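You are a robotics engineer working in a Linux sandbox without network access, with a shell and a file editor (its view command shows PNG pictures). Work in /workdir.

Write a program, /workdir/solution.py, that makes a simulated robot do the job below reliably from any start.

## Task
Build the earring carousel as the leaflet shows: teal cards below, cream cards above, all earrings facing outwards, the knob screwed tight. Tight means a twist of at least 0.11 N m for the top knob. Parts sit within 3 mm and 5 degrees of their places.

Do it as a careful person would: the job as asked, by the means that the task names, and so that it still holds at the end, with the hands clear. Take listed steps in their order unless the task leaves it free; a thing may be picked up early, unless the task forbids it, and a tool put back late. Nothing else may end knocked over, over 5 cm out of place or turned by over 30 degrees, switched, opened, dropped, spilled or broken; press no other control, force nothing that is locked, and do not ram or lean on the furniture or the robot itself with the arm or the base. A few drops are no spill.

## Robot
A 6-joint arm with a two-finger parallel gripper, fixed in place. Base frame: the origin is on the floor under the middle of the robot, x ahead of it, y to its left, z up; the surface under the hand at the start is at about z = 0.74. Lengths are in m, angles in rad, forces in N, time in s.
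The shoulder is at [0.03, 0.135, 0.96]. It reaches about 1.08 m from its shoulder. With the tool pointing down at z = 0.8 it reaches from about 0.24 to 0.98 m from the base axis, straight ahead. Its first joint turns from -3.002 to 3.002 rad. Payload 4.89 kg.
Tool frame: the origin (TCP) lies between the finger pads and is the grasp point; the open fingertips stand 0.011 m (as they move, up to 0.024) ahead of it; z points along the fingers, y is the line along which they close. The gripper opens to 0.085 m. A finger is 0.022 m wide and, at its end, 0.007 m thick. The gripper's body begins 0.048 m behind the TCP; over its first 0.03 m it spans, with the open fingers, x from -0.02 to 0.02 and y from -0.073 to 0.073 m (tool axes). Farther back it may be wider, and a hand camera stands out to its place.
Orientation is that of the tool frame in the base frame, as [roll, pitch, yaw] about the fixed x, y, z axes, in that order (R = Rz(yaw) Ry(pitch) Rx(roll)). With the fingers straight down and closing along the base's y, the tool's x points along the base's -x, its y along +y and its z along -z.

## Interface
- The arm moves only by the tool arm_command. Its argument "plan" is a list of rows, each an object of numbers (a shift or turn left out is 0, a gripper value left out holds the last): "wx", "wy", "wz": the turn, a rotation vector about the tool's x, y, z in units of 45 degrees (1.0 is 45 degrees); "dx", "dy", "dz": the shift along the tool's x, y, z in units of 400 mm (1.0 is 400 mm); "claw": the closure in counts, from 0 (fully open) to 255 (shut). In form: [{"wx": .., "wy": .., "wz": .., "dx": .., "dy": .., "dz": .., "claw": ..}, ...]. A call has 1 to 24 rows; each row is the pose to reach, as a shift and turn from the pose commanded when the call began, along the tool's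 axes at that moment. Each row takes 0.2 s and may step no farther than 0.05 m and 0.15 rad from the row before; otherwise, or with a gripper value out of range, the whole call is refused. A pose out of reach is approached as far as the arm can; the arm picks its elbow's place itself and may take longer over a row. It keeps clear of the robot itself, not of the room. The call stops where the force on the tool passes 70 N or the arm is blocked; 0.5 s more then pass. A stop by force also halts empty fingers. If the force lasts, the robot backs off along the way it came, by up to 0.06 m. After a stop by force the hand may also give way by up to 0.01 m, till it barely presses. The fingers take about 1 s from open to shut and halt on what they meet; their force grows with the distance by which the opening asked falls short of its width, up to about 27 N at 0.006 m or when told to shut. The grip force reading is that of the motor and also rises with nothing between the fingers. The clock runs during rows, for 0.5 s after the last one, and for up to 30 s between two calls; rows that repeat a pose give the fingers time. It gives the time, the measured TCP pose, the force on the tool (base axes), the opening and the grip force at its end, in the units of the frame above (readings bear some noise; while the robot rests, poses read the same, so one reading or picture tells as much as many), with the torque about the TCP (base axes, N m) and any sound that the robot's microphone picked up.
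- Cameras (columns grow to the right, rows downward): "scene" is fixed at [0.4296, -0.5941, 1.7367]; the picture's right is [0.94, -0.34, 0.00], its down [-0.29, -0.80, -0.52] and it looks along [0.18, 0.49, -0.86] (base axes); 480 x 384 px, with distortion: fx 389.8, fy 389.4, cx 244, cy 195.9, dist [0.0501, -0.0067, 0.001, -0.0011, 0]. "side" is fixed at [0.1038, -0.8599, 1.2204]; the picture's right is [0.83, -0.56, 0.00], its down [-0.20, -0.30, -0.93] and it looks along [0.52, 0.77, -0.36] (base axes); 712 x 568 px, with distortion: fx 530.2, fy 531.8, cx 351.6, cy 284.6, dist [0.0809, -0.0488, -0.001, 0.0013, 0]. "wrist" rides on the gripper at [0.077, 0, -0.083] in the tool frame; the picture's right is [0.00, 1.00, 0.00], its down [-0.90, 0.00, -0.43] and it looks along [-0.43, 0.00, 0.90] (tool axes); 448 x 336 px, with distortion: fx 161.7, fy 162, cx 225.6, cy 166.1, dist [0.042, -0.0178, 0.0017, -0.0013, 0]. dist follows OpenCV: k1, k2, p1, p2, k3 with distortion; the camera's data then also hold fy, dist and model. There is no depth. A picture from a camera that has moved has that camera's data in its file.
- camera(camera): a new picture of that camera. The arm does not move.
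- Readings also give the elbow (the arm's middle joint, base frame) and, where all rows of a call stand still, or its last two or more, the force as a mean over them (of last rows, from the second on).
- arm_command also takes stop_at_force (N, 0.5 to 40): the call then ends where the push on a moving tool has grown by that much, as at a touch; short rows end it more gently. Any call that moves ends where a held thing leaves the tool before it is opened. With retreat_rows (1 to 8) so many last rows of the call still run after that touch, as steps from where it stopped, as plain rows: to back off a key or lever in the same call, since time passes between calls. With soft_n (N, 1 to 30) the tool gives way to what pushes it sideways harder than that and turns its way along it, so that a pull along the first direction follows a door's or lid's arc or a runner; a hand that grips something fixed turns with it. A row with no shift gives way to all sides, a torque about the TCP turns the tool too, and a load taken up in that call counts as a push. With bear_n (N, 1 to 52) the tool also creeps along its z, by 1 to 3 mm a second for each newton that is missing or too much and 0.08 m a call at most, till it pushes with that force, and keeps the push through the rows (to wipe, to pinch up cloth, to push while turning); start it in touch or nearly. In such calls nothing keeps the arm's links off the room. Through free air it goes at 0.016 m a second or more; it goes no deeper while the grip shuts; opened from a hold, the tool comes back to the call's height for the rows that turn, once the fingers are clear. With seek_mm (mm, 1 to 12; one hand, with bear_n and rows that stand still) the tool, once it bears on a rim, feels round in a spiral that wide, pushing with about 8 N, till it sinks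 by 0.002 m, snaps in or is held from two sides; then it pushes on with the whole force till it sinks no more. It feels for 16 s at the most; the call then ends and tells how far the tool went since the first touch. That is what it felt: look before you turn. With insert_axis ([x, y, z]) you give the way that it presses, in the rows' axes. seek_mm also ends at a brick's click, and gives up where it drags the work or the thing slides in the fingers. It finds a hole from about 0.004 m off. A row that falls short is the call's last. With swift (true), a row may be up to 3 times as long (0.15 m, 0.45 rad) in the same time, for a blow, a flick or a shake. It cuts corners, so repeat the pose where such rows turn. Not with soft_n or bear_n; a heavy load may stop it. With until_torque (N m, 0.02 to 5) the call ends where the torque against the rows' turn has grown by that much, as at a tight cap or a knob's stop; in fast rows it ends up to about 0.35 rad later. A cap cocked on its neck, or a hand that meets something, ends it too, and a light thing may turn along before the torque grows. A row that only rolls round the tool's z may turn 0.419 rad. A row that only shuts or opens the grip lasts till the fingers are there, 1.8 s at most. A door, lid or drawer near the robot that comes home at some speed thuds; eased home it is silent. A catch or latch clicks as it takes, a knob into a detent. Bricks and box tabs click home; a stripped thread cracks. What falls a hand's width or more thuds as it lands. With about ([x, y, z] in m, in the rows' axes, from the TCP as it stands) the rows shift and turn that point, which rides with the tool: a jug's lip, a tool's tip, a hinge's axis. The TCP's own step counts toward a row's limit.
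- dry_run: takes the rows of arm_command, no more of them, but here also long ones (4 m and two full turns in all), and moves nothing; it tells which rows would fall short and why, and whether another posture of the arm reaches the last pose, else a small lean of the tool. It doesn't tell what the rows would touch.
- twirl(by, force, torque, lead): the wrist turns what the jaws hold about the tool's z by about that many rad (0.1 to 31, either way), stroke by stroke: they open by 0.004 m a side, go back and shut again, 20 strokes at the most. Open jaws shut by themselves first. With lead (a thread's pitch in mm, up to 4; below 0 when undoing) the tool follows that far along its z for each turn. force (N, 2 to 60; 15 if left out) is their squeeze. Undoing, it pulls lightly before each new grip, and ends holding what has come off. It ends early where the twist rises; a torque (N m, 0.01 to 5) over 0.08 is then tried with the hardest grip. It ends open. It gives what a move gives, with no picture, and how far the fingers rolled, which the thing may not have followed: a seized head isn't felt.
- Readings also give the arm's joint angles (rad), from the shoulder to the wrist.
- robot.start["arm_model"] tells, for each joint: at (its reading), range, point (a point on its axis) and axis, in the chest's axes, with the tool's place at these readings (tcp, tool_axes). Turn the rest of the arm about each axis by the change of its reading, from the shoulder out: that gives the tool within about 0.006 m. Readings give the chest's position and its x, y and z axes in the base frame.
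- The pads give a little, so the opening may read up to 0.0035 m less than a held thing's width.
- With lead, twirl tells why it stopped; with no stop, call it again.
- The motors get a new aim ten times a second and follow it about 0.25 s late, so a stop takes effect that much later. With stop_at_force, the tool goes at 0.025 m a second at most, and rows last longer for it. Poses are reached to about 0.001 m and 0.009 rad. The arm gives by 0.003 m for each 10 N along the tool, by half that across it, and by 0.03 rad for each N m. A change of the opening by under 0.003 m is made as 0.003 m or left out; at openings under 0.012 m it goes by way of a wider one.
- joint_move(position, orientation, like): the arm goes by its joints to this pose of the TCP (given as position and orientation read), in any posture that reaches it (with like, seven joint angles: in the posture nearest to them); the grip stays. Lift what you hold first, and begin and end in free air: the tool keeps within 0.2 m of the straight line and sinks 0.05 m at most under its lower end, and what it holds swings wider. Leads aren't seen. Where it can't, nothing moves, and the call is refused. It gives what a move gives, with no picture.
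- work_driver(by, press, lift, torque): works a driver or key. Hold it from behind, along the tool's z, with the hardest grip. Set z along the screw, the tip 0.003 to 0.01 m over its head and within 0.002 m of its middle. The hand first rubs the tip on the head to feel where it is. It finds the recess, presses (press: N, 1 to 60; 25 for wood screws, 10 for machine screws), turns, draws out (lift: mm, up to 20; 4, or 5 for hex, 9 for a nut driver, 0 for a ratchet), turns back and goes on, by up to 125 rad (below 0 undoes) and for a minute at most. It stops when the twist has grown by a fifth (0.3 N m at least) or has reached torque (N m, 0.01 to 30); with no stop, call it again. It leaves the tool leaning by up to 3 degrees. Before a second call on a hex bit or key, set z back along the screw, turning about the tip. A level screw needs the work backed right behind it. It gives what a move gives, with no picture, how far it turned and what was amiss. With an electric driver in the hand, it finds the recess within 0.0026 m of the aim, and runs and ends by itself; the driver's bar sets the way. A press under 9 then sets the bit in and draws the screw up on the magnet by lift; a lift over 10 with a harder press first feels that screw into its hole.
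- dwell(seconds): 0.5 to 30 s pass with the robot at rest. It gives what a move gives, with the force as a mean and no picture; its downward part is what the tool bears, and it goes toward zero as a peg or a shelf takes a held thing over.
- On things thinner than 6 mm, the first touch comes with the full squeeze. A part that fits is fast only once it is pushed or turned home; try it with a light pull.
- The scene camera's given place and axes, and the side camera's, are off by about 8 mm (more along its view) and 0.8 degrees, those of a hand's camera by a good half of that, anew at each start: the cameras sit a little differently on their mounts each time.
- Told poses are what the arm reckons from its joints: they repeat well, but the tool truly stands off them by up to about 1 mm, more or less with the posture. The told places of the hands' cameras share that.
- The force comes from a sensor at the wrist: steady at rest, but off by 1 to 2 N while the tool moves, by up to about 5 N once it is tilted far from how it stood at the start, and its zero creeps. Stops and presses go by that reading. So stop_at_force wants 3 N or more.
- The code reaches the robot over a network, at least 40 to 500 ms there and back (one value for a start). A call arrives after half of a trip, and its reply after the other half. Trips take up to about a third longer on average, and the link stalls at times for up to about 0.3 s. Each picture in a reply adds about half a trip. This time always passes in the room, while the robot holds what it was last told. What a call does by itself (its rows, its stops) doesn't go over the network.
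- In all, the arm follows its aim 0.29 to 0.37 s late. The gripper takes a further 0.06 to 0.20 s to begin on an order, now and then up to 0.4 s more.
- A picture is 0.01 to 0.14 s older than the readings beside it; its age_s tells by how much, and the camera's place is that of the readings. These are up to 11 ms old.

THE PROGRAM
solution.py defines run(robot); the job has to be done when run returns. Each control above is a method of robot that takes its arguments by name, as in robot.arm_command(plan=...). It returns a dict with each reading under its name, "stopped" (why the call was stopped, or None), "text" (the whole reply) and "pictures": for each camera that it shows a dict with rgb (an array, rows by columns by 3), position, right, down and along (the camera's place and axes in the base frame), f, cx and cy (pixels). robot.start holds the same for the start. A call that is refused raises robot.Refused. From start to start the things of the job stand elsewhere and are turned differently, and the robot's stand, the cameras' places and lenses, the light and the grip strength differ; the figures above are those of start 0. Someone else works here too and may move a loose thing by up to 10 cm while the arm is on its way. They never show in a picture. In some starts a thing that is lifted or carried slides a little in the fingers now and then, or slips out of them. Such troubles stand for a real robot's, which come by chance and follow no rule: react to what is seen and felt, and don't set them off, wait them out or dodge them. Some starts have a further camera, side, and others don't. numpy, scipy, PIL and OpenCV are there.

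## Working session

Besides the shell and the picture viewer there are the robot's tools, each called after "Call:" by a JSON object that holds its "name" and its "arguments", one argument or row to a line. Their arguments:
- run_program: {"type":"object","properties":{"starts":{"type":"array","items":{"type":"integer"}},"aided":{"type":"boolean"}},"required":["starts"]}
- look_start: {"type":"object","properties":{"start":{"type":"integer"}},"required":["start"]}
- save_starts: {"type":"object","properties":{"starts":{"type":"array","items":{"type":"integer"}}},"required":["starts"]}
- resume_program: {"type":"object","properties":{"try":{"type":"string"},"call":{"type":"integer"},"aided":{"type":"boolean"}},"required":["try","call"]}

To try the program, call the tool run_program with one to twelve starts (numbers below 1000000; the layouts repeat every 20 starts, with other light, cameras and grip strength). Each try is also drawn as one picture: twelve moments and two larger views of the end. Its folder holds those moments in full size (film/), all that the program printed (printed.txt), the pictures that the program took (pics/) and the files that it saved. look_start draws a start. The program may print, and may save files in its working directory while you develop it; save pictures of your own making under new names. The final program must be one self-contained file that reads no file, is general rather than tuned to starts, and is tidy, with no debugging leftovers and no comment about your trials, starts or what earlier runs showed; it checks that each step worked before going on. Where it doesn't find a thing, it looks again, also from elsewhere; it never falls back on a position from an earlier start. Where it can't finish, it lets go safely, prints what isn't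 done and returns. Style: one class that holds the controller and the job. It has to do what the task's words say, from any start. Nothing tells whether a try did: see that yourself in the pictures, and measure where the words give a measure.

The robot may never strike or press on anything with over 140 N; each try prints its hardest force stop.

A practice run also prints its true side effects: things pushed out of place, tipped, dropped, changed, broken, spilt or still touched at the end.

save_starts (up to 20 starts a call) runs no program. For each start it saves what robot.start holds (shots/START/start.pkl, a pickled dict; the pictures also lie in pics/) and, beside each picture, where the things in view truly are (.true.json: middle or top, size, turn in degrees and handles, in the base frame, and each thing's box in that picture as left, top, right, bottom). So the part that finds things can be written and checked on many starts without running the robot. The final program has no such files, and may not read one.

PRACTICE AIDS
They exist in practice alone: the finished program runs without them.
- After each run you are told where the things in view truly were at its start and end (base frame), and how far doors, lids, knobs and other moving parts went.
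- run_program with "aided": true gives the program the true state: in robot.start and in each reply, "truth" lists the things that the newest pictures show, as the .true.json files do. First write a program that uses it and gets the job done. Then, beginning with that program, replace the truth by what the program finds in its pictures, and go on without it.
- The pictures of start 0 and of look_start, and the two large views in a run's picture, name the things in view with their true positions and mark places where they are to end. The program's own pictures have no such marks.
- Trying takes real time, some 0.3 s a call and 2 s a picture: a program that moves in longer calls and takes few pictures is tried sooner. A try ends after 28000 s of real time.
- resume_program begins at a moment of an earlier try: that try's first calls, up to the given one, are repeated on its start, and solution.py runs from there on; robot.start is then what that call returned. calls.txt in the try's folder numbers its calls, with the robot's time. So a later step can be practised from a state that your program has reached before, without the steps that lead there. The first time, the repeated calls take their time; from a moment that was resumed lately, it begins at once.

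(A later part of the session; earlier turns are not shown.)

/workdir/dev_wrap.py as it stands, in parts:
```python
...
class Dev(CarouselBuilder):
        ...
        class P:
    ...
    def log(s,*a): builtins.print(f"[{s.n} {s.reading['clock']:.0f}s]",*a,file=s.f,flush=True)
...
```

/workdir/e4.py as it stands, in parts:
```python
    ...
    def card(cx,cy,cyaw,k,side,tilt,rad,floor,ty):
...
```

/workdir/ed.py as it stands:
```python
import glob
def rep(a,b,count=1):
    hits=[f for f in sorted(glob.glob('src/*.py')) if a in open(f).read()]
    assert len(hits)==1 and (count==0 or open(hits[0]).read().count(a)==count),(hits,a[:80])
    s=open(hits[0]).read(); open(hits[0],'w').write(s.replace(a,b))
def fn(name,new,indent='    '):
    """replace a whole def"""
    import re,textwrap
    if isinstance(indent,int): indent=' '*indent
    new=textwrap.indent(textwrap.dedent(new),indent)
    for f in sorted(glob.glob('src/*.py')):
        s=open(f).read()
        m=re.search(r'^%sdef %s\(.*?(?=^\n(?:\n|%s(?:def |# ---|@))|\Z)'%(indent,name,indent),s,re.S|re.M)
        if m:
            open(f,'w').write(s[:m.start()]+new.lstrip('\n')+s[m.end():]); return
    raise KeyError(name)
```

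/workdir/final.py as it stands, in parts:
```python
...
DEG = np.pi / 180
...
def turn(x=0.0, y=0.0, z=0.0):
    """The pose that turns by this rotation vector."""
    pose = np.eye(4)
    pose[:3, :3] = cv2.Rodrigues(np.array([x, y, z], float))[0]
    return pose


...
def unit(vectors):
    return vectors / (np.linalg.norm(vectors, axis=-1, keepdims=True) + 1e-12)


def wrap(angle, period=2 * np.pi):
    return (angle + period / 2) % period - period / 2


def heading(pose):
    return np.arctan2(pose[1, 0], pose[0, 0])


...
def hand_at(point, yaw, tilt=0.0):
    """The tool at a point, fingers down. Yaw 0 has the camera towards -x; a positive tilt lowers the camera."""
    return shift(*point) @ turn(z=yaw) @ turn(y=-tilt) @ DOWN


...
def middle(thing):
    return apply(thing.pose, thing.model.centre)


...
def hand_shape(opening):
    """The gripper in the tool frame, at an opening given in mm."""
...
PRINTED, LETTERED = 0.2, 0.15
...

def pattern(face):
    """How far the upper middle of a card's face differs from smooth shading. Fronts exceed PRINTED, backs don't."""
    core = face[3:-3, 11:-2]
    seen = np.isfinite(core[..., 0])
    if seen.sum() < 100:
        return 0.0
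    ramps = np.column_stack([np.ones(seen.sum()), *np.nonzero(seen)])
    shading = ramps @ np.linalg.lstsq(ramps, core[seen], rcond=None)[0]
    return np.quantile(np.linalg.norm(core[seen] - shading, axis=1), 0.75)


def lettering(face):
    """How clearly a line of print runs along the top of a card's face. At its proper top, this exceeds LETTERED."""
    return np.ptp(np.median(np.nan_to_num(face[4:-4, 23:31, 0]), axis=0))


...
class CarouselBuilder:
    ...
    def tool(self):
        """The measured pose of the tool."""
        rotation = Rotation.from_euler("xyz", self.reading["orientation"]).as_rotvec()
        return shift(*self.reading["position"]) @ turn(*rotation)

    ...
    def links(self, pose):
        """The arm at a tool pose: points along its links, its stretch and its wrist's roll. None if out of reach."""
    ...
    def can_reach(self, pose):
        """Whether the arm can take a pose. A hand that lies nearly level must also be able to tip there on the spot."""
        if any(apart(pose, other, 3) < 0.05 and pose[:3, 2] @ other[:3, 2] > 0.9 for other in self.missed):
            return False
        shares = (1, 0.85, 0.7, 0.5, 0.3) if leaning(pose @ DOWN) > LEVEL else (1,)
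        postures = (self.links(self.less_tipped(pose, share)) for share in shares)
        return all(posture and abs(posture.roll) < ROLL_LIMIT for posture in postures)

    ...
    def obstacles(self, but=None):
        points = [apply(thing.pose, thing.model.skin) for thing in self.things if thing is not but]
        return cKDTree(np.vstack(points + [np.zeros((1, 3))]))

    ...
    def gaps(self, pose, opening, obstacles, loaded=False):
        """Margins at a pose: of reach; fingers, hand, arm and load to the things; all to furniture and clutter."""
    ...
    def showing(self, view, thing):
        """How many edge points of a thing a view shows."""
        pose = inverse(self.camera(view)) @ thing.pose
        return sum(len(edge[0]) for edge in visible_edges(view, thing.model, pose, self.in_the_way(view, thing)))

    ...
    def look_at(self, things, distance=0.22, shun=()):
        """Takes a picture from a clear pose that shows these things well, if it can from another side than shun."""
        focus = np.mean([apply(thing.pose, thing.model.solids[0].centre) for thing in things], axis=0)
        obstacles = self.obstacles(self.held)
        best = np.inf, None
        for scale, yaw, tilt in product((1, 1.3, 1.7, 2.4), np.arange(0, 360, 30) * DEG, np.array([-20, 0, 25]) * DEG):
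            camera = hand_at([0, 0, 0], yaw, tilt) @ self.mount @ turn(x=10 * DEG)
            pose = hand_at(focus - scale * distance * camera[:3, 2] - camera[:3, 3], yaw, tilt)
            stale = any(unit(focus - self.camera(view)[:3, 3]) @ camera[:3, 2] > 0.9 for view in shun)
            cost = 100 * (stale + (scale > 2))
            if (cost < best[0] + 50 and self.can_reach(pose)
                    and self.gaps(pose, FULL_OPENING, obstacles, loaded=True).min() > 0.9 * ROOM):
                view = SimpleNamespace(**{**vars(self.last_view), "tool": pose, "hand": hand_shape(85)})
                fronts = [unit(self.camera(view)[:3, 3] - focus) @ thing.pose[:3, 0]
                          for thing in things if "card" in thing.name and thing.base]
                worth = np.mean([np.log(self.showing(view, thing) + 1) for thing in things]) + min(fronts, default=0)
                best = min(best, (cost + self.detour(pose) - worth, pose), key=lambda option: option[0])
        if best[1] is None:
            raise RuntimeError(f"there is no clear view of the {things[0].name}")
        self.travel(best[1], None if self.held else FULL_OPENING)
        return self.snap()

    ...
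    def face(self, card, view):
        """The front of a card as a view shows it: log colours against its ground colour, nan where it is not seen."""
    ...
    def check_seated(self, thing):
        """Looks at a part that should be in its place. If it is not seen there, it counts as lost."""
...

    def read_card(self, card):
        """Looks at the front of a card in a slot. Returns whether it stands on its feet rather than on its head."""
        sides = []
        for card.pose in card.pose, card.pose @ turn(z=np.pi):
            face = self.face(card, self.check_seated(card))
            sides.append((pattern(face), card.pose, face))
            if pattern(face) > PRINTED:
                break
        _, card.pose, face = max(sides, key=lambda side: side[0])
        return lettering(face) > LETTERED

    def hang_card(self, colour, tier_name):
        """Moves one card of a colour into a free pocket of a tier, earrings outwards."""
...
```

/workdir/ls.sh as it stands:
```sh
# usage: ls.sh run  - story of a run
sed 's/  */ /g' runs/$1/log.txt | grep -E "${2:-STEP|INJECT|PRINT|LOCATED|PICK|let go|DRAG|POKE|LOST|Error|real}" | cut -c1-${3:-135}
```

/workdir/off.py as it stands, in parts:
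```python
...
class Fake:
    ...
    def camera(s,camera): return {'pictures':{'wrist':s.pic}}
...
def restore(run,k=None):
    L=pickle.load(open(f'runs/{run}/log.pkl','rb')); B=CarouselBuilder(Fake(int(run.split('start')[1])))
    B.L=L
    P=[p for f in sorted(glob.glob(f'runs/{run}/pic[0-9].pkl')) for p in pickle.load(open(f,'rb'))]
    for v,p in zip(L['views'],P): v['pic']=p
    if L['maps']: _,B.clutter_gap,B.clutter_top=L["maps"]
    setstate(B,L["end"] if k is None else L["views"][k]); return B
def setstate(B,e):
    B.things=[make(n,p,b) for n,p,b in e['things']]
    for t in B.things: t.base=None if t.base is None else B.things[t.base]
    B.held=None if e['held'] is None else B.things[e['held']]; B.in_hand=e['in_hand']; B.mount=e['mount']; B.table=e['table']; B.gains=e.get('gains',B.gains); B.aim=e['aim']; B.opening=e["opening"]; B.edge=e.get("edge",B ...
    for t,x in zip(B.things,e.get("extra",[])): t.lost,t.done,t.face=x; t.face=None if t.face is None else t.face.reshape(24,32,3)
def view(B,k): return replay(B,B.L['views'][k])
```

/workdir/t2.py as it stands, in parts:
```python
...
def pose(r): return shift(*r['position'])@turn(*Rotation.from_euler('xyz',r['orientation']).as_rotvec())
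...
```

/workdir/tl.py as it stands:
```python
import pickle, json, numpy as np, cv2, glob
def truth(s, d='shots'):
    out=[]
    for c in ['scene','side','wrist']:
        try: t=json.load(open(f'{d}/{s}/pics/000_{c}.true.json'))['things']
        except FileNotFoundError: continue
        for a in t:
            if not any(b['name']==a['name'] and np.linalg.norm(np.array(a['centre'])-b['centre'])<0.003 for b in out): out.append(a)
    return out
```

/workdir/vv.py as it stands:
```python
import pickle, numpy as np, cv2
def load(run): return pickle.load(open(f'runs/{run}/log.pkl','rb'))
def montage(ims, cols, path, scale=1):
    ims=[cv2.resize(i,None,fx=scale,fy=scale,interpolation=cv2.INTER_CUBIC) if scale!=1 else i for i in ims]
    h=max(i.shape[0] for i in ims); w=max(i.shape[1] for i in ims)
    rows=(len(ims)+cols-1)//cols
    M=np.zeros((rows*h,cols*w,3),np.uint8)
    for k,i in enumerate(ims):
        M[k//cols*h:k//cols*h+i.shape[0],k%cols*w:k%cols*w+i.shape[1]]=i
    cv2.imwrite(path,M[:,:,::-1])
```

```bash
cd /workdir; sh ls.sh 064_start156 "STEP 1[3-9]|LOCATED|PRINT|let go|entered|read|seated|PICK|BUG|MOVED" 170 | sed -n '/STEP 14/,$p' | head -36
```

```text
[312 710s] STEP 14 cream card 4
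[315 714s] seated cream card 40/41 move [ 0. 0. -0.1 0. 0.3 -0.1] err [ 1.6 -1. 0.8] yaw 0.0 tilt 1
[315 714s] read True pattern 0.45 lettering 0.6
[315 714s] PICK cream card tilt 30 gyaw -90.0 roll -2.2 span 0.74 gaps [20. 20. 20. 20. 20. 20. 20.]
[327 739s] entered [0.8 4.6] h 6.4 F [-2.2, -1.7, 0.6]
[328 740s] let go at 0.3 F [-1.2, -1.3, 0.4]
[333 745s] seated cream card 28/33 move [-0.1 0.5 -0.1 -0.1 1.2 -0.1] err [-1.4 -1.4 0.8] yaw -0.2 tilt 2
[342 761s] PRINT Setback at cream card 4: the cream card is not seen in its place.
[350 773s] LOCATED cream card at [735.4 -69.7 161. ] lean 1 x_up -0.02 top -48 base None err [-0.6 -0.7 0.8] yaw -0.6 tilt 2
[350 773s] PICK cream card tilt 31 gyaw 90.0 roll -1.7 span 0.58 gaps [20. 5. 14.1 20. 20. 20. 20. ]
[380 816s] entered [ 0.2 -0.1] h 5.8 F [0.1, 0.1, 1.1]
[381 817s] let go at 0.5 F [0.4, 0.7, 0.8]
[386 825s] seated cream card 27/27 move [ 0.2 0.1 -0.1 0. 2.4 -0. ] err [-2.6 -0.7 0.8] yaw 0.6 tilt 3
[390 833s] seated cream card 34/36 move [-0.2 -1.1 0.4 -0.1 -2.1 -0.1] err [-2.3 -0.2 0.8] yaw 0.8 tilt 3
[390 833s] read False pattern 0.05 lettering 0.1
[390 833s] PICK cream card tilt 15 gyaw 90.0 roll 1.8 span 0.63 gaps [20. 3.8 13.4 20. 20. 20. 20. ]
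[400 851s] let go at -0.8 F [0.7, -1.7, 2.8]
[408 862s] LOCATED cream card at [ 546.1 -261.4 1. ] lean 90 x_up -1.00 top 158 base None err [ 0.1 -1.4 -0.2] yaw -8.4 tilt 90
[437 927s] PICK cream card tilt 0 gyaw -90.0 roll 1.6 span 0.57 gaps [20. 20. 20. 20. 20. 9.1 20. ]
[448 953s] entered [0.2 1.3] h 6.4 F [-1.3, -0.6, -0.3]
[449 954s] let go at 1.2 F [-1.0, -0.6, -0.2]
[454 959s] seated cream card 32/33 move [-0.1 -0.1 0.1 0. 2.1 0.3] err [-2.1 0.2 0.8] yaw -1.3 tilt 177
[457 964s] seated cream card 28/37 move [-0.2 0.3 0.5 -0.1 -2.1 0. ] err [-2.8 -0.9 0.8] yaw -0.5 tilt 177
[457 964s] read False pattern 0.04 lettering 0.09
[457 964s] PICK cream card tilt 15 gyaw -90.0 roll -1.6 span 0.59 gaps [20. 3.9 14. 20. 20. 20. 20. ]
[467 983s] let go at -0.9 F [1.2, -0.5, 2.6]
[475 994s] LOCATED cream card at [ 550.1 -263.7 1. ] lean 90 x_up -1.00 top 158 base None err [ 0.1 -1.7 -0.2] yaw -30.9 tilt 90
[504 1060s] PICK cream card tilt 0 gyaw -90.0 roll 1.6 span 0.57 gaps [20. 20. 20. 20. 20. 9.2 20. ]
[522 1099s] entered [0.5 2.2] h 6.2 F [-1.2, -0.7, 0.1]
[523 1101s] let go at 0.7 F [-0.9, -0.9, -0.2]
[528 1106s] seated cream card 30/33 move [-0.2 0.3 0. -0. 0.5 0.1] err [-1.8 -1.1 0.8] yaw -0.0 tilt 1
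[531 1111s] seated cream card 29/35 move [-0.1 -2.3 0.3 0.1 -1.7 -0.1] err [-3.1 -0.6 0.8] yaw 0.5 tilt 1
[531 1111s] read True pattern 0.04 lettering 0.16
[531 1111s] PICK cream card tilt 30 gyaw -90.0 roll -1.7 span 0.58 gaps [20. 3.1 14.6 20. 20. 20. 20. ]
[543 1135s] entered [0.7 3.6] h 6.4 F [-1.0, -0.6, -0.1]
[544 1136s] let go at 0.1 F [-1.1, -0.5, -0.1]
```

```bash
cd /workdir; cat > t53.py <<'EOF'
exec(open('off.py').read())
for run,ns in ('064_start154',(356,359,424,510)),('064_start156',(333,336,339,342,386,390)):
    B=restore(run); L=B.L; ks=[k for k,v in enumerate(L['views']) if v['n'] in ns]; print(run,ks)
    for k in ks:
        e=L['views'][k]; setstate(B,e); card=[t for t in B.things if t.name=='cream card' and not t.done][0]; v=view(B,k); f=B.face(card,v)
        print(k,'cos',round(unit(B.camera(v)[:3,3]-middle(card))@card.pose[:3,0],2),'dist',round(np.linalg.norm(B.camera(v)[:3,3]-middle(card)),2),'lean',round(np.degrees(np.arcsin(-v.tool[2,0]))),'roll',round(B.links(v.tool).roll,2),'seen',np.isfinite(f[...,0]).sum(),round(pattern(f),2))
EOF
python3 t53.py
```

```text
064_start154 [80, 81, 89, 100]
80 cos 0.25 dist 0.22 lean 25 roll -2.36 seen 0 0.0
81 cos 0.64 dist 0.22 lean 25 roll -0.08 seen 247 0.05
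89 cos 0.59 dist 0.22 lean 25 roll 2.68 seen 624 0.3
100 cos 0.0 dist 0.22 lean -20 roll -1.42 seen 0 0.0
064_start156 [75, 76, 77, 78, 86, 87]
75 cos 0.07 dist 0.22 lean 25 roll 2.02 seen 0 0.0
76 cos 0.64 dist 0.22 lean 25 roll 0.25 seen 240 0.0
77 cos 0.26 dist 0.22 lean 25 roll 1.46 seen 542 0.12
78 cos 0.38 dist 0.22 lean 25 roll -0.95 seen 536 0.11
86 cos 0.26 dist 0.22 lean 0 roll -2.9 seen 0 0.0
87 cos 0.64 dist 0.22 lean 25 roll 0.26 seen 270 0.05
```

```bash
cd /workdir; cat > t54.py <<'EOF'
exec(open('off.py').read())
for run,k in ('064_start154',80),('064_start154',100),('064_start156',75):
    B=restore(run,k); v=view(B,k); card=[t for t in B.things if t.name=='cream card' and not t.done][0]
    focus=middle(card); obstacles=B.obstacles(); print(run,'r',np.linalg.norm((focus-B.shoulder)[:2]),'facing',wrap(heading(card.pose)-np.arctan2(*(focus-B.shoulder)[1::-1]))/DEG)
    for scale,yaw,tilt in product((1,1.3),np.arange(0,360,30)*DEG,np.array([0,25])*DEG):
        camera=hand_at([0,0,0],yaw,tilt)@B.mount@turn(x=10*DEG); pose=hand_at(focus-scale*0.22*camera[:3,2]-camera[:3,3],yaw,tilt)
        c=-camera[:3,2]@card.pose[:3,0]
        if c>0.2:
            w=SimpleNamespace(**{**vars(v),'tool':pose,'hand':hand_shape(85)}); P=B.links(pose)
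            print(' ',scale,round(yaw/DEG),round(tilt/DEG),'cos',round(c,2),P and (round(P.roll,2),round(P.span,3)),B.can_reach(pose),B.gaps(pose,.085,obstacles)*1e3,B.showing(w,card))
EOF
python3 t54.py
```

```text
064_start154 r 0.6794286076520413 facing -0.3919730483100976
  1 90 25 cos 0.25 (np.float64(-2.36), np.float64(0.709)) True [20. 20. 20. 20. 20. 20. 20.] 25
  1 120 0 cos 0.21 (np.float64(-2.67), np.float64(0.631)) True [20. 20. 20. 20. 20. 20. 20.] 25
  1 120 25 cos 0.52 (np.float64(-2.8), np.float64(0.762)) True [20. 20. 20. 20. 20. 20. 20.] 19
  1 150 0 cos 0.26 (np.float64(3.07), np.float64(0.628)) False [20. 20. 20. 20. 20. 20. 20.] 28
  1 150 25 cos 0.64 (np.float64(3.09), np.float64(0.785)) False [20. 20. 20. 20. 20. 20. 20.] 32
  1 180 0 cos 0.24 (np.float64(2.53), np.float64(0.63)) True [20. 20. 20. 20. 20. 20. 20.] 25
  1 180 25 cos 0.6 (np.float64(2.69), np.float64(0.775)) True [20. 20. 20. 20. 20. 20. 20.] 23
  1 210 25 cos 0.39 (np.float64(2.24), np.float64(0.732)) True [20. 20. 20. 20. 20. 20. 20.] 25
  1.3 90 25 cos 0.25 (np.float64(-2.41), np.float64(0.754)) True [20. 20. 20. 20. 20. 20. 20.] 20
  1.3 120 0 cos 0.21 (np.float64(-2.68), np.float64(0.676)) True [20. 20. 20. 20. 20. 20. 20.] 17
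  1.3 120 25 cos 0.52 None False [-1000.    20.    20.    20.    20.    20.    20.] 14
  1.3 150 0 cos 0.26 (np.float64(3.07), np.float64(0.676)) False [20. 20. 20. 20. 20. 20. 20.] 22
  1.3 150 25 cos 0.64 None False [-1000.    20.    20.    20.    20.    20.    20.] 24
  1.3 180 0 cos 0.24 (np.float64(2.55), np.float64(0.677)) True [20. 20. 20. 20. 20. 20. 20.] 18
  1.3 180 25 cos 0.6 None False [-1000.    20.    20.    20.    20.    20.    20.] 16
  1.3 210 25 cos 0.39 (np.float64(2.28), np.float64(0.783)) True [20. 20. 20. 20. 20. 20. 20.] 19
064_start154 r 0.6803042515003027 facing -1.5959792396009607
  1 90 25 cos 0.27 (np.float64(-2.37), np.float64(0.71)) True [20. 20. 20. 20. 20. 20. 20.] 26
  1 120 0 cos 0.21 (np.float64(-2.68), np.float64(0.631)) True [20. 20. 20. 20. 20. 20. 20.] 25
  1 120 25 cos 0.53 (np.float64(-2.8), np.float64(0.763)) True [20. 20. 20. 20. 20. 20. 20.] 19
  1 150 0 cos 0.26 (np.float64(3.07), np.float64(0.629)) False [20. 20. 20. 20. 20. 20. 20.] 29
  1 150 25 cos 0.64 (np.float64(3.09), np.float64(0.786)) False [20. 20. 20. 20. 20. 20. 20.] 33
  1 180 0 cos 0.24 (np.float64(2.53), np.float64(0.631)) True [20. 20. 20. 20. 20. 20. 20.] 25
  1 180 25 cos 0.59 (np.float64(2.68), np.float64(0.775)) True [20. 20. 20. 20. 20. 20. 20.] 22
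  1 210 25 cos 0.38 (np.float64(2.24), np.float64(0.733)) True [20. 20. 20. 20. 20. 20. 20.] 26
  1.3 90 25 cos 0.27 (np.float64(-2.41), np.float64(0.756)) True [20. 20. 20. 20. 20. 20. 20.] 20
  1.3 120 0 cos 0.21 (np.float64(-2.69), np.float64(0.676)) True [20. 20. 20. 20. 20. 20. 20.] 17
  1.3 120 25 cos 0.53 None False [-1000.    20.    20.    20.    20.    20.    20.] 14
  1.3 150 0 cos 0.26 (np.float64(3.07), np.float64(0.677)) False [20. 20. 20. 20. 20. 20. 20.] 22
  1.3 150 25 cos 0.64 None False [-1000.    20.    20.    20.    20.    20.    20.] 25
  1.3 180 0 cos 0.24 (np.float64(2.54), np.float64(0.678)) True [20. 20. 20. 20. 20. 20. 20.] 17
  1.3 180 25 cos 0.59 None False [-1000.    20.    20.    20.    20.    20.    20.] 16
  1.3 210 25 cos 0.38 (np.float64(2.28), np.float64(0.784)) True [20. 20. 20. 20. 20. 20. 20.] 19
064_start156 r 0.6765636096425337 facing -17.444330449718986
  1 90 25 cos 0.26 (np.float64(-2.09), np.float64(0.669)) True [20. 20. 20. 20. 20. 20. 20.] 25
  1 120 0 cos 0.21 (np.float64(-2.36), np.float64(0.632)) True [20. 20. 20. 20. 20. 20. 20.] 25
  1 120 25 cos 0.52 (np.float64(-2.55), np.float64(0.732)) True [20. 20. 20. 20. 20. 20. 20.] 19
  1 150 0 cos 0.26 (np.float64(-2.9), np.float64(0.624)) False [20. 20. 20. 20. 20. 20. 20.] 29
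  1 150 25 cos 0.64 (np.float64(-2.97), np.float64(0.77)) False [20. 20. 20. 20. 20. 20. 20.] 33
  1 180 0 cos 0.24 (np.float64(2.84), np.float64(0.62)) True [20. 20. 20. 20. 20. 20. 20.] 25
  1 180 25 cos 0.59 (np.float64(2.92), np.float64(0.777)) False [20. 20. 20. 20. 20. 20. 20.] 23
  1 210 25 cos 0.38 (np.float64(2.5), np.float64(0.751)) True [20. 20. 20. 20. 20. 20. 20.] 25
  1.3 90 25 cos 0.26 (np.float64(-2.14), np.float64(0.707)) True [20. 20. 20. 20. 20. 20. 20.] 20
  1.3 120 0 cos 0.21 (np.float64(-2.38), np.float64(0.674)) True [20. 20. 20. 20. 20. 20. 20.] 17
  1.3 120 25 cos 0.52 (np.float64(-2.58), np.float64(0.783)) True [20. 20. 20. 20. 20. 20. 20.] 14
  1.3 150 0 cos 0.26 (np.float64(-2.91), np.float64(0.671)) False [20. 20. 20. 20. 20. 20. 20.] 22
  1.3 150 25 cos 0.64 None False [-1000.    20.    20.    20.    20.    20.    20.] 25
  1.3 180 0 cos 0.24 (np.float64(2.85), np.float64(0.669)) True [20. 20. 20. 20. 20. 20. 20.] 17
  1.3 180 25 cos 0.59 None False [-1000.    20.    20.    20.    20.    20.    20.] 16
  1.3 210 25 cos 0.38 None False [-1000.    20.    20.    20.    20.    20.    20.] 19
```

```bash
cd /workdir; cat > e11.py <<'EOF'
exec(open('ed.py').read())
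fn('pattern','''
def pattern(face):
    """How far a card's face differs from smooth shading: over PRINTED for a front, under it for a back seen well."""
    core = face[3:-3, 11:-2]
    seen = np.isfinite(core[..., 0])
    if seen.sum() < 100:
        return PRINTED
    ramps = np.column_stack([np.ones(seen.sum()), *np.nonzero(seen)])
    shading = ramps @ np.linalg.lstsq(ramps, core[seen], rcond=None)[0]
    return max(np.quantile(np.linalg.norm(core[seen] - shading, axis=1), 0.75), PRINTED * (seen.mean() < 0.6))
''',0)
fn('read_card','''
def read_card(self, card):
    """Finds the front of a card in a slot. Returns false if that shows the card to stand on its head."""
    sides = []
    for card.pose in card.pose, card.pose @ turn(z=np.pi):
        face = self.face(card, self.check_seated(card))
        if pattern(face) > PRINTED:
            return lettering(face) > LETTERED
        sides.append((pattern(face), card.pose))
    card.pose = max(sides, key=lambda side: side[0])[1]
    return True
''')
rep('''                worth = np.mean([np.log(self.showing(view, thing) + 1) for thing in things]) + min(fronts, default=0)
''','''                worth = np.mean([np.log(self.showing(view, thing) + 1) for thing in things]) + 4 * min(fronts + [0.55])
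''')
EOF
python3 e11.py; sh ls.sh 064_start151 "STEP 1[3-9]|LOCATED|PRINT|let go|entered|read|seated|PICK|BUG|MOVED|SLIDE|ENTER|DRAG|search|STOP" 190 | sed -n '/STEP 13/,$p' | sed 's/the force on the tool changed by.\{0,5\}//' | head -75
```

```text
[460 1146s] STEP 13 cream card 3
[464 1155s] seated cream card 35/41 move [ 0. -0. -0.1 -0.2 -0. 0.1] err [ 1.7 -0.6 -0.1] yaw -0.5 tilt 1
[464 1155s] read True pattern 0.32 lettering 0.44
[464 1155s] PICK cream card tilt 30 gyaw 90.0 roll 1.7 span 0.56 gaps [20. 20. 20. 20. 20. 20. 20.]
[471 1166s] SLIDE cream card world [-0.2 0.3 -6.3] tilt 0.0 -> 1.0 at [0.706, 0.026, 0.805] after 1.8 w 0.002
[471 1168s] ENTER roll -1.0 gaps [20. 5.3 14.6 20. 20. 20. 20. ] held err [ 1.7 -0.7 6.2] yaw 0.4 tilt 1
[473 1168s] SLIDE cream card world [0.3 2. 0.8] tilt 1.0 -> 1.0 at [0.55, -0.094, 0.924] after 7.7 w 0.002
[474 1174s] STOP [3] row 9: .5423, -0.0959, 0.9679] [0.5, -1.0, 1.5] 0.002 
[479 1181s] STOP [3] row 8: .5418, -0.0968, 0.9676] [0.6, 0.0, 2.1] 0.002 
[484 1187s] STOP [3] row 8: .543, -0.0963, 0.9675] [-0.2, -0.4, 1.4] 0.002 
[489 1194s] STOP [3] row 9: .5417, -0.0966, 0.9673] [0.4, -0.1, 1.5] 0.002 
[494 1201s] STOP [3] row 8: .5436, -0.0956, 0.9675] [0.6, -0.4, 2.1] 0.002 
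[499 1207s] STOP [3] row 9: .5419, -0.0968, 0.9671] [0.8, -0.6, 1.3] 0.002 
[504 1214s] STOP [3] row 8: .5432, -0.0961, 0.9672] [0.4, 0.3, 0.9] 0.002 
[509 1221s] STOP [3] row 9: .5422, -0.0962, 0.9672] [0.6, -0.1, 1.5] 0.002 
[514 1228s] STOP [3] row 9: .5437, -0.0959, 0.967] [0.7, -0.3, 1.7] 0.002 
[515 1228s] MOVED earring card [0.494, -0.072, 0.901] -69.0 0 -> [0.493, -0.074, 0.902] -66.0 3 tool [0.5437, -0.0959, 0.967]
[519 1234s] STOP [3] row 9: .5421, -0.0967, 0.9671] [0.7, -0.9, 1.8] 0.002 
[524 1241s] STOP [3] row 8: .5444, -0.0953, 0.9668] [0.0, -0.7, 1.1] 0.002 
[529 1248s] STOP [3] row 9: .5421, -0.0964, 0.9671] [0.0, -0.4, 1.1] 0.002 
[534 1255s] STOP [3] row 9: .5444, -0.0951, 0.967] [0.6, -0.7, 1.7] 0.002 
[536 1258s] MOVED earring card [0.571, -0.041, 0.901] 112.0 0 -> [0.57, -0.038, 0.901] 114.0 3 tool [0.5443, -0.0952, 0.9766]
[539 1262s] STOP [3] row 10: 412, -0.0973, 0.9666] [0.8, -0.8, 1.7] 0.002 
[544 1269s] STOP [3] row 9: .5456, -0.0948, 0.967] [-0.1, -0.6, 2.0] 0.002 
[549 1276s] STOP [3] row 9: .5413, -0.097, 0.9666] [0.4, 0.2, 1.8] 0.002 
[554 1282s] STOP [3] row 9: .5462, -0.0945, 0.9669] [0.3, -1.1, 2.0] 0.002 
[555 1282s] MOVED small tier [0.532, -0.057, 0.896] 112.0 0 -> [0.532, -0.056, 0.896] 115.0 1 tool [0.5462, -0.0945, 0.9669]
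[559 1289s] STOP [3] row 9: .5439, -0.0954, 0.9666] [-0.1, -0.5, 2.0] 0.002 
[564 1296s] STOP [3] row 9: .5435, -0.0947, 0.9667] [0.6, 0.0, 2.0] 0.002 
[569 1303s] STOP [3] row 9: .5446, -0.0958, 0.9666] [-0.6, -1.0, 1.4] 0.002 
[574 1310s] STOP [3] row 9: .5433, -0.0954, 0.9667] [0.5, -0.6, 1.3] 0.002 
[579 1317s] STOP [3] row 9: .5432, -0.0955, 0.9667] [-0.1, -0.3, 1.6] 0.002 
[584 1324s] STOP [3] row 9: .5437, -0.0964, 0.9664] [0.1, -0.4, 1.9] 0.002 
[589 1330s] STOP [3] row 9: .545, -0.0949, 0.9666] [0.7, -0.3, 2.5] 0.002 
[594 1337s] STOP [3] row 9: .5442, -0.0944, 0.9664] [0.0, -0.1, 2.3] 0.002 
[599 1344s] STOP [3] row 9: .5452, -0.0959, 0.9664] [0.1, 0.0, 2.1] 0.002 
[601 1349s] PRINT Setback at cream card 3: the cream card does not go in.
[604 1350s] SLIDE cream card world [-1.2 0.2 0.8] tilt 1.0 -> 35.0 at [0.496, -0.299, 0.786] after 190.6 w 0.002
[605 1358s] STOP [4] row 8: .5269, -0.3047, 0.8114] [0.4, 1.7, 2.1] 0.002 
[606 1361s] let go at 5.0 F [0.4, 1.7, 2.1]
[611 1369s] search cream card [122] 0.9 at [ 500.4 -303. 1. ] lean 90 x_up 1.00 top 157 base None err [-0.6 -1. -1.1] yaw -14.4 tilt 90 cpu 0.8
[614 1374s] search cream card [122, 123] 0.96 at [ 501. -303.5 1. ] lean 90 x_up 1.00 top 157 base None err [ 0. -1.5 -1.1] yaw 8.2 tilt 90 cpu 1.3
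[614 1374s] LOCATED cream card at [ 501. -303.5 1. ] lean 90 x_up 1.00 top -23 base None err [ 0. -1.5 -1.1] yaw 8.2 tilt 90
[616 1390s] STOP [3] row 8: .5007, -0.3041, 0.7681] [0.9, -0.1, 2.7] 0.0 
[622 1414s] DRAG True 72 at [ 332. -524.1 1. ] lean 90 x_up 1.00 top -23 base None err [-5. -4.1 -1.1] yaw 8.2 tilt 90
[627 1422s] STOP [3] row 8: .3361, -0.5214, 0.7683] [0.0, -0.3, 1.9] 0.0 
[632 1436s] DRAG True 26 at [ 286.4 -602.9 1. ] lean 90 x_up 1.00 top -23 base None err [-2.6 -2.9 -1.1] yaw 8.5 tilt 90
[637 1452s] STOP [3] row 8: .2877, -0.6016, 0.7682] [-0.4, 0.1, 2.2] 0.0 
[644 1482s] DRAG True 96 at [ 287.5 -598.2 1. ] lean 90 x_up 1.00 top 180 base None err [ 3.5 3.8 -1.1] yaw -12.9 tilt 90
[649 1490s] STOP [3] row 8: .2828, -0.6032, 0.7683] [-0.1, -0.1, 2.3] 0.0 
[653 1501s] DRAG True 17 at [ 282.8 -601.9 1. ] lean 90 x_up 1.00 top 180 base None err [-1.2 0.1 -1.1] yaw 7.1 tilt 90
[658 1507s] STOP [3] row 8: .297, -0.602, 0.7683] [-0.6, -0.1, 2.5] 0.0 
[662 1517s] DRAG True 14 at [ 231.4 -602.8 1. ] lean 90 x_up 1.00 top -179 base None err [-3.6 1.2 -1.1] yaw 8.7 tilt 90
[668 1525s] search cream card [129] 0.0 at [ 231.4 -602.8 34. ] lean 0 x_up 0.00 top 0 base None err [-3.6 1.2 31.9] yaw -1.0 tilt 90 cpu 0.8
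[671 1530s] search cream card [129, 130] 0.0 at [ 231.4 -602.8 34. ] lean 0 x_up 0.00 top 0 base None err [-3.6 1.2 31.9] yaw -1.0 tilt 90 cpu 1.3
[674 1538s] search cream card [129, 130, 131] 0.0 at [ 703.3 -137. 82.1] lean 41 x_up 0.65 top 30 base None err [ 21.3 -61. 39.9] yaw 38.1 tilt 0 cpu 1.8
[678 1550s] search cream card [129, 130, 131, 132] 0.0 at [ 703.3 -137. 82.1] lean 41 x_up 0.65 top 30 base None err [ 21.3 -61. 39.9] yaw 38.1 tilt 0 cpu 2.4
[708 1597s] search cream card [129, 130, 131, 132, 133, 134, 135, 136, 137, 138, 139, 140, 141, 142] 0.0 at [ 231.4 -602.8 34. ] lean 0 x_up 0.00 top 0 base None err [-3.6 1.2 31.9] yaw -1.0
[712 1617s] search cream card [129, 130, 131, 132, 133, 134, 135, 136, 137, 138, 139, 140, 141, 142, 143] 0.0 at [ 231.4 -602.8 34. ] lean 0 x_up 0.00 top 0 base None err [-3.6 1.2 31.9] yaw
[715 1630s] search cream card [129, 130, 131, 132, 133, 134, 135, 136, 137, 138, 139, 140, 141, 142, 143, 144] 0.0 at [ 231.4 -602.8 34. ] lean 0 x_up 0.00 top 0 base None err [-3.6 1.2 31.9
[718 1643s] search cream card [129, 130, 131, 132, 133, 134, 135, 136, 137, 138, 139, 140, 141, 142, 143, 144, 145] 0.0 at [ 231.4 -602.8 34. ] lean 0 x_up 0.00 top 0 base None err [-3.6 1.2
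[745 1691s] search cream card [129, 130, 131, 132, 133, 134, 135, 136, 137, 138, 139, 140, 141, 142, 143, 144, 145, 146, 147, 148, 149, 150, 151, 152, 153, 154] 0.0 at [ 231.4 -602.8 34. ] l
[748 1711s] search cream card [129, 130, 131, 132, 133, 134, 135, 136, 137, 138, 139, 140, 141, 142, 143, 144, 145, 146, 147, 148, 149, 150, 151, 152, 153, 154, 155] 0.0 at [ 231.4 -602.8 34
[751 1729s] search cream card [129, 130, 131, 132, 133, 134, 135, 136, 137, 138, 139, 140, 141, 142, 143, 144, 145, 146, 147, 148, 149, 150, 151, 152, 153, 154, 155, 156] 0.0 at [ 231.4 -602
[754 1750s] search cream card [129, 130, 131, 132, 133, 134, 135, 136, 137, 138, 139, 140, 141, 142, 143, 144, 145, 146, 147, 148, 149, 150, 151, 152, 153, 154, 155, 156, 157] 0.0 at [ 231.4
[754 1750s] PRINT Setback at cream card 3: the cream card is nowhere to be seen.
[759 1770s] search cream card [158] 0.0 at [ 231.4 -602.8 34. ] lean 0 x_up 0.00 top 0 base None err [-3.6 1.2 31.9] yaw -1.0 tilt 90 cpu 0.7
[762 1775s] search cream card [158, 159] 0.0 at [ 231.4 -602.8 34. ] lean 0 x_up 0.00 top 0 base None err [-3.6 1.2 31.9] yaw -1.0 tilt 90 cpu 1.2
[765 1782s] search cream card [158, 159, 160] 0.0 at [ 704.7 -134.6 82.7] lean 8 x_up -0.14 top -138 base None err [ 22.7 -58.6 40.6] yaw 26.5 tilt 0 cpu 1.6
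[768 1791s] search cream card [158, 159, 160, 161] 0.0 at [ 704.7 -134.6 82.7] lean 8 x_up -0.14 top -138 base None err [ 22.7 -58.6 40.6] yaw 26.5 tilt 0 cpu 2.1
[798 1837s] search cream card [158, 159, 160, 161, 162, 163, 164, 165, 166, 167, 168, 169, 170, 171] 0.0 at [ 231.4 -602.8 34. ] lean 0 x_up 0.00 top 0 base None err [-3.6 1.2 31.9] yaw -1.0
[801 1852s] search cream card [158, 159, 160, 161, 162, 163, 164, 165, 166, 167, 168, 169, 170, 171, 172] 0.0 at [ 231.4 -602.8 34. ] lean 0 x_up 0.00 top 0 base None err [-3.6 1.2 31.9] yaw
[804 1864s] search cream card [158, 159, 160, 161, 162, 163, 164, 165, 166, 167, 168, 169, 170, 171, 172, 173] 0.0 at [ 231.4 -602.8 34. ] lean 0 x_up 0.00 top 0 base None err [-3.6 1.2 31.9
[807 1878s] search cream card [158, 159, 160, 161, 162, 163, 164, 165, 166, 167, 168, 169, 170, 171, 172, 173, 174] 0.0 at [ 231.4 -602.8 34. ] lean 0 x_up 0.00 top 0 base None err [-3.6 1.2
[834 1925s] search cream card [158, 159, 160, 161, 162, 163, 164, 165, 166, 167, 168, 169, 170, 171, 172, 173, 174, 175, 176, 177, 178, 179, 180, 181, 182, 183] 0.0 at [ 231.4 -602.8 34. ] l
```

```bash
cd /workdir; ls; cat mk.sh; wc -l src/*.py; sh mk.sh "dict(limit=1000)"; awk 'length>120' final.py | head
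```

```text
__pycache__
an.py
base.py
calls.py
chk.py
dev_dry.py
dev_geo.py
dev_survey.py
dev_wrap.py
e.py
e1.py
e10.py
e11.py
e2.py
e3.py
e4.py
e5.py
e6.py
e7.py
e8.py
e9.py
ed.py
faces.pkl
final.py
geo0.py
h1.py
holdset.pkl
jl.py
land.pkl
land2.pkl
lay
lg.sh
lr.sh
ls.sh
mc.py
mk.sh
mkexp.py
off.py
p1.py
p_a.txt
p_b.txt
pics
plan.py
pr1.py
runs
savelay.py
shots
show.py
solution.py
src
src_016
src_050
src_052
src_057
start0
t1.py
t10.py
t11.py
t12.py
t13.py
t14.py
t15.py
t16.py
t17.py
t18.py
t19.py
t2.py
t20.py
t21.py
t22.py
t23.py
t24.py
t25.py
t26.py
t27.py
t28.py
t29.py
t3.py
t30.py
t31.py
t32.py
t33.py
t34.py
t35.py
t36.py
t37.py
t38.py
t39.py
t4.py
t40.py
t41.py
t42.py
t43.py
t44.py
t45.py
t46.py
t47.py
t48.py
t49.py
t5.py
t50.py
t51.py
t52.py
t53.py
t54.py
t6.py
t7.py
t8.py
t9.py
t_map.py
t_seg.py
tl.py
v
vv.py
x1.txt
x_dry.py
cat src/*.py > final.py; python3 mkexp.py "$@"; python3 -m py_compile solution.py; python3 -m pyflakes final.py 2>/dev/null
   275 src/a_geom.py
   394 src/b_vision.py
   331 src/c_arm.py
   469 src/d_see.py
   565 src/e_job.py
  2034 total
```

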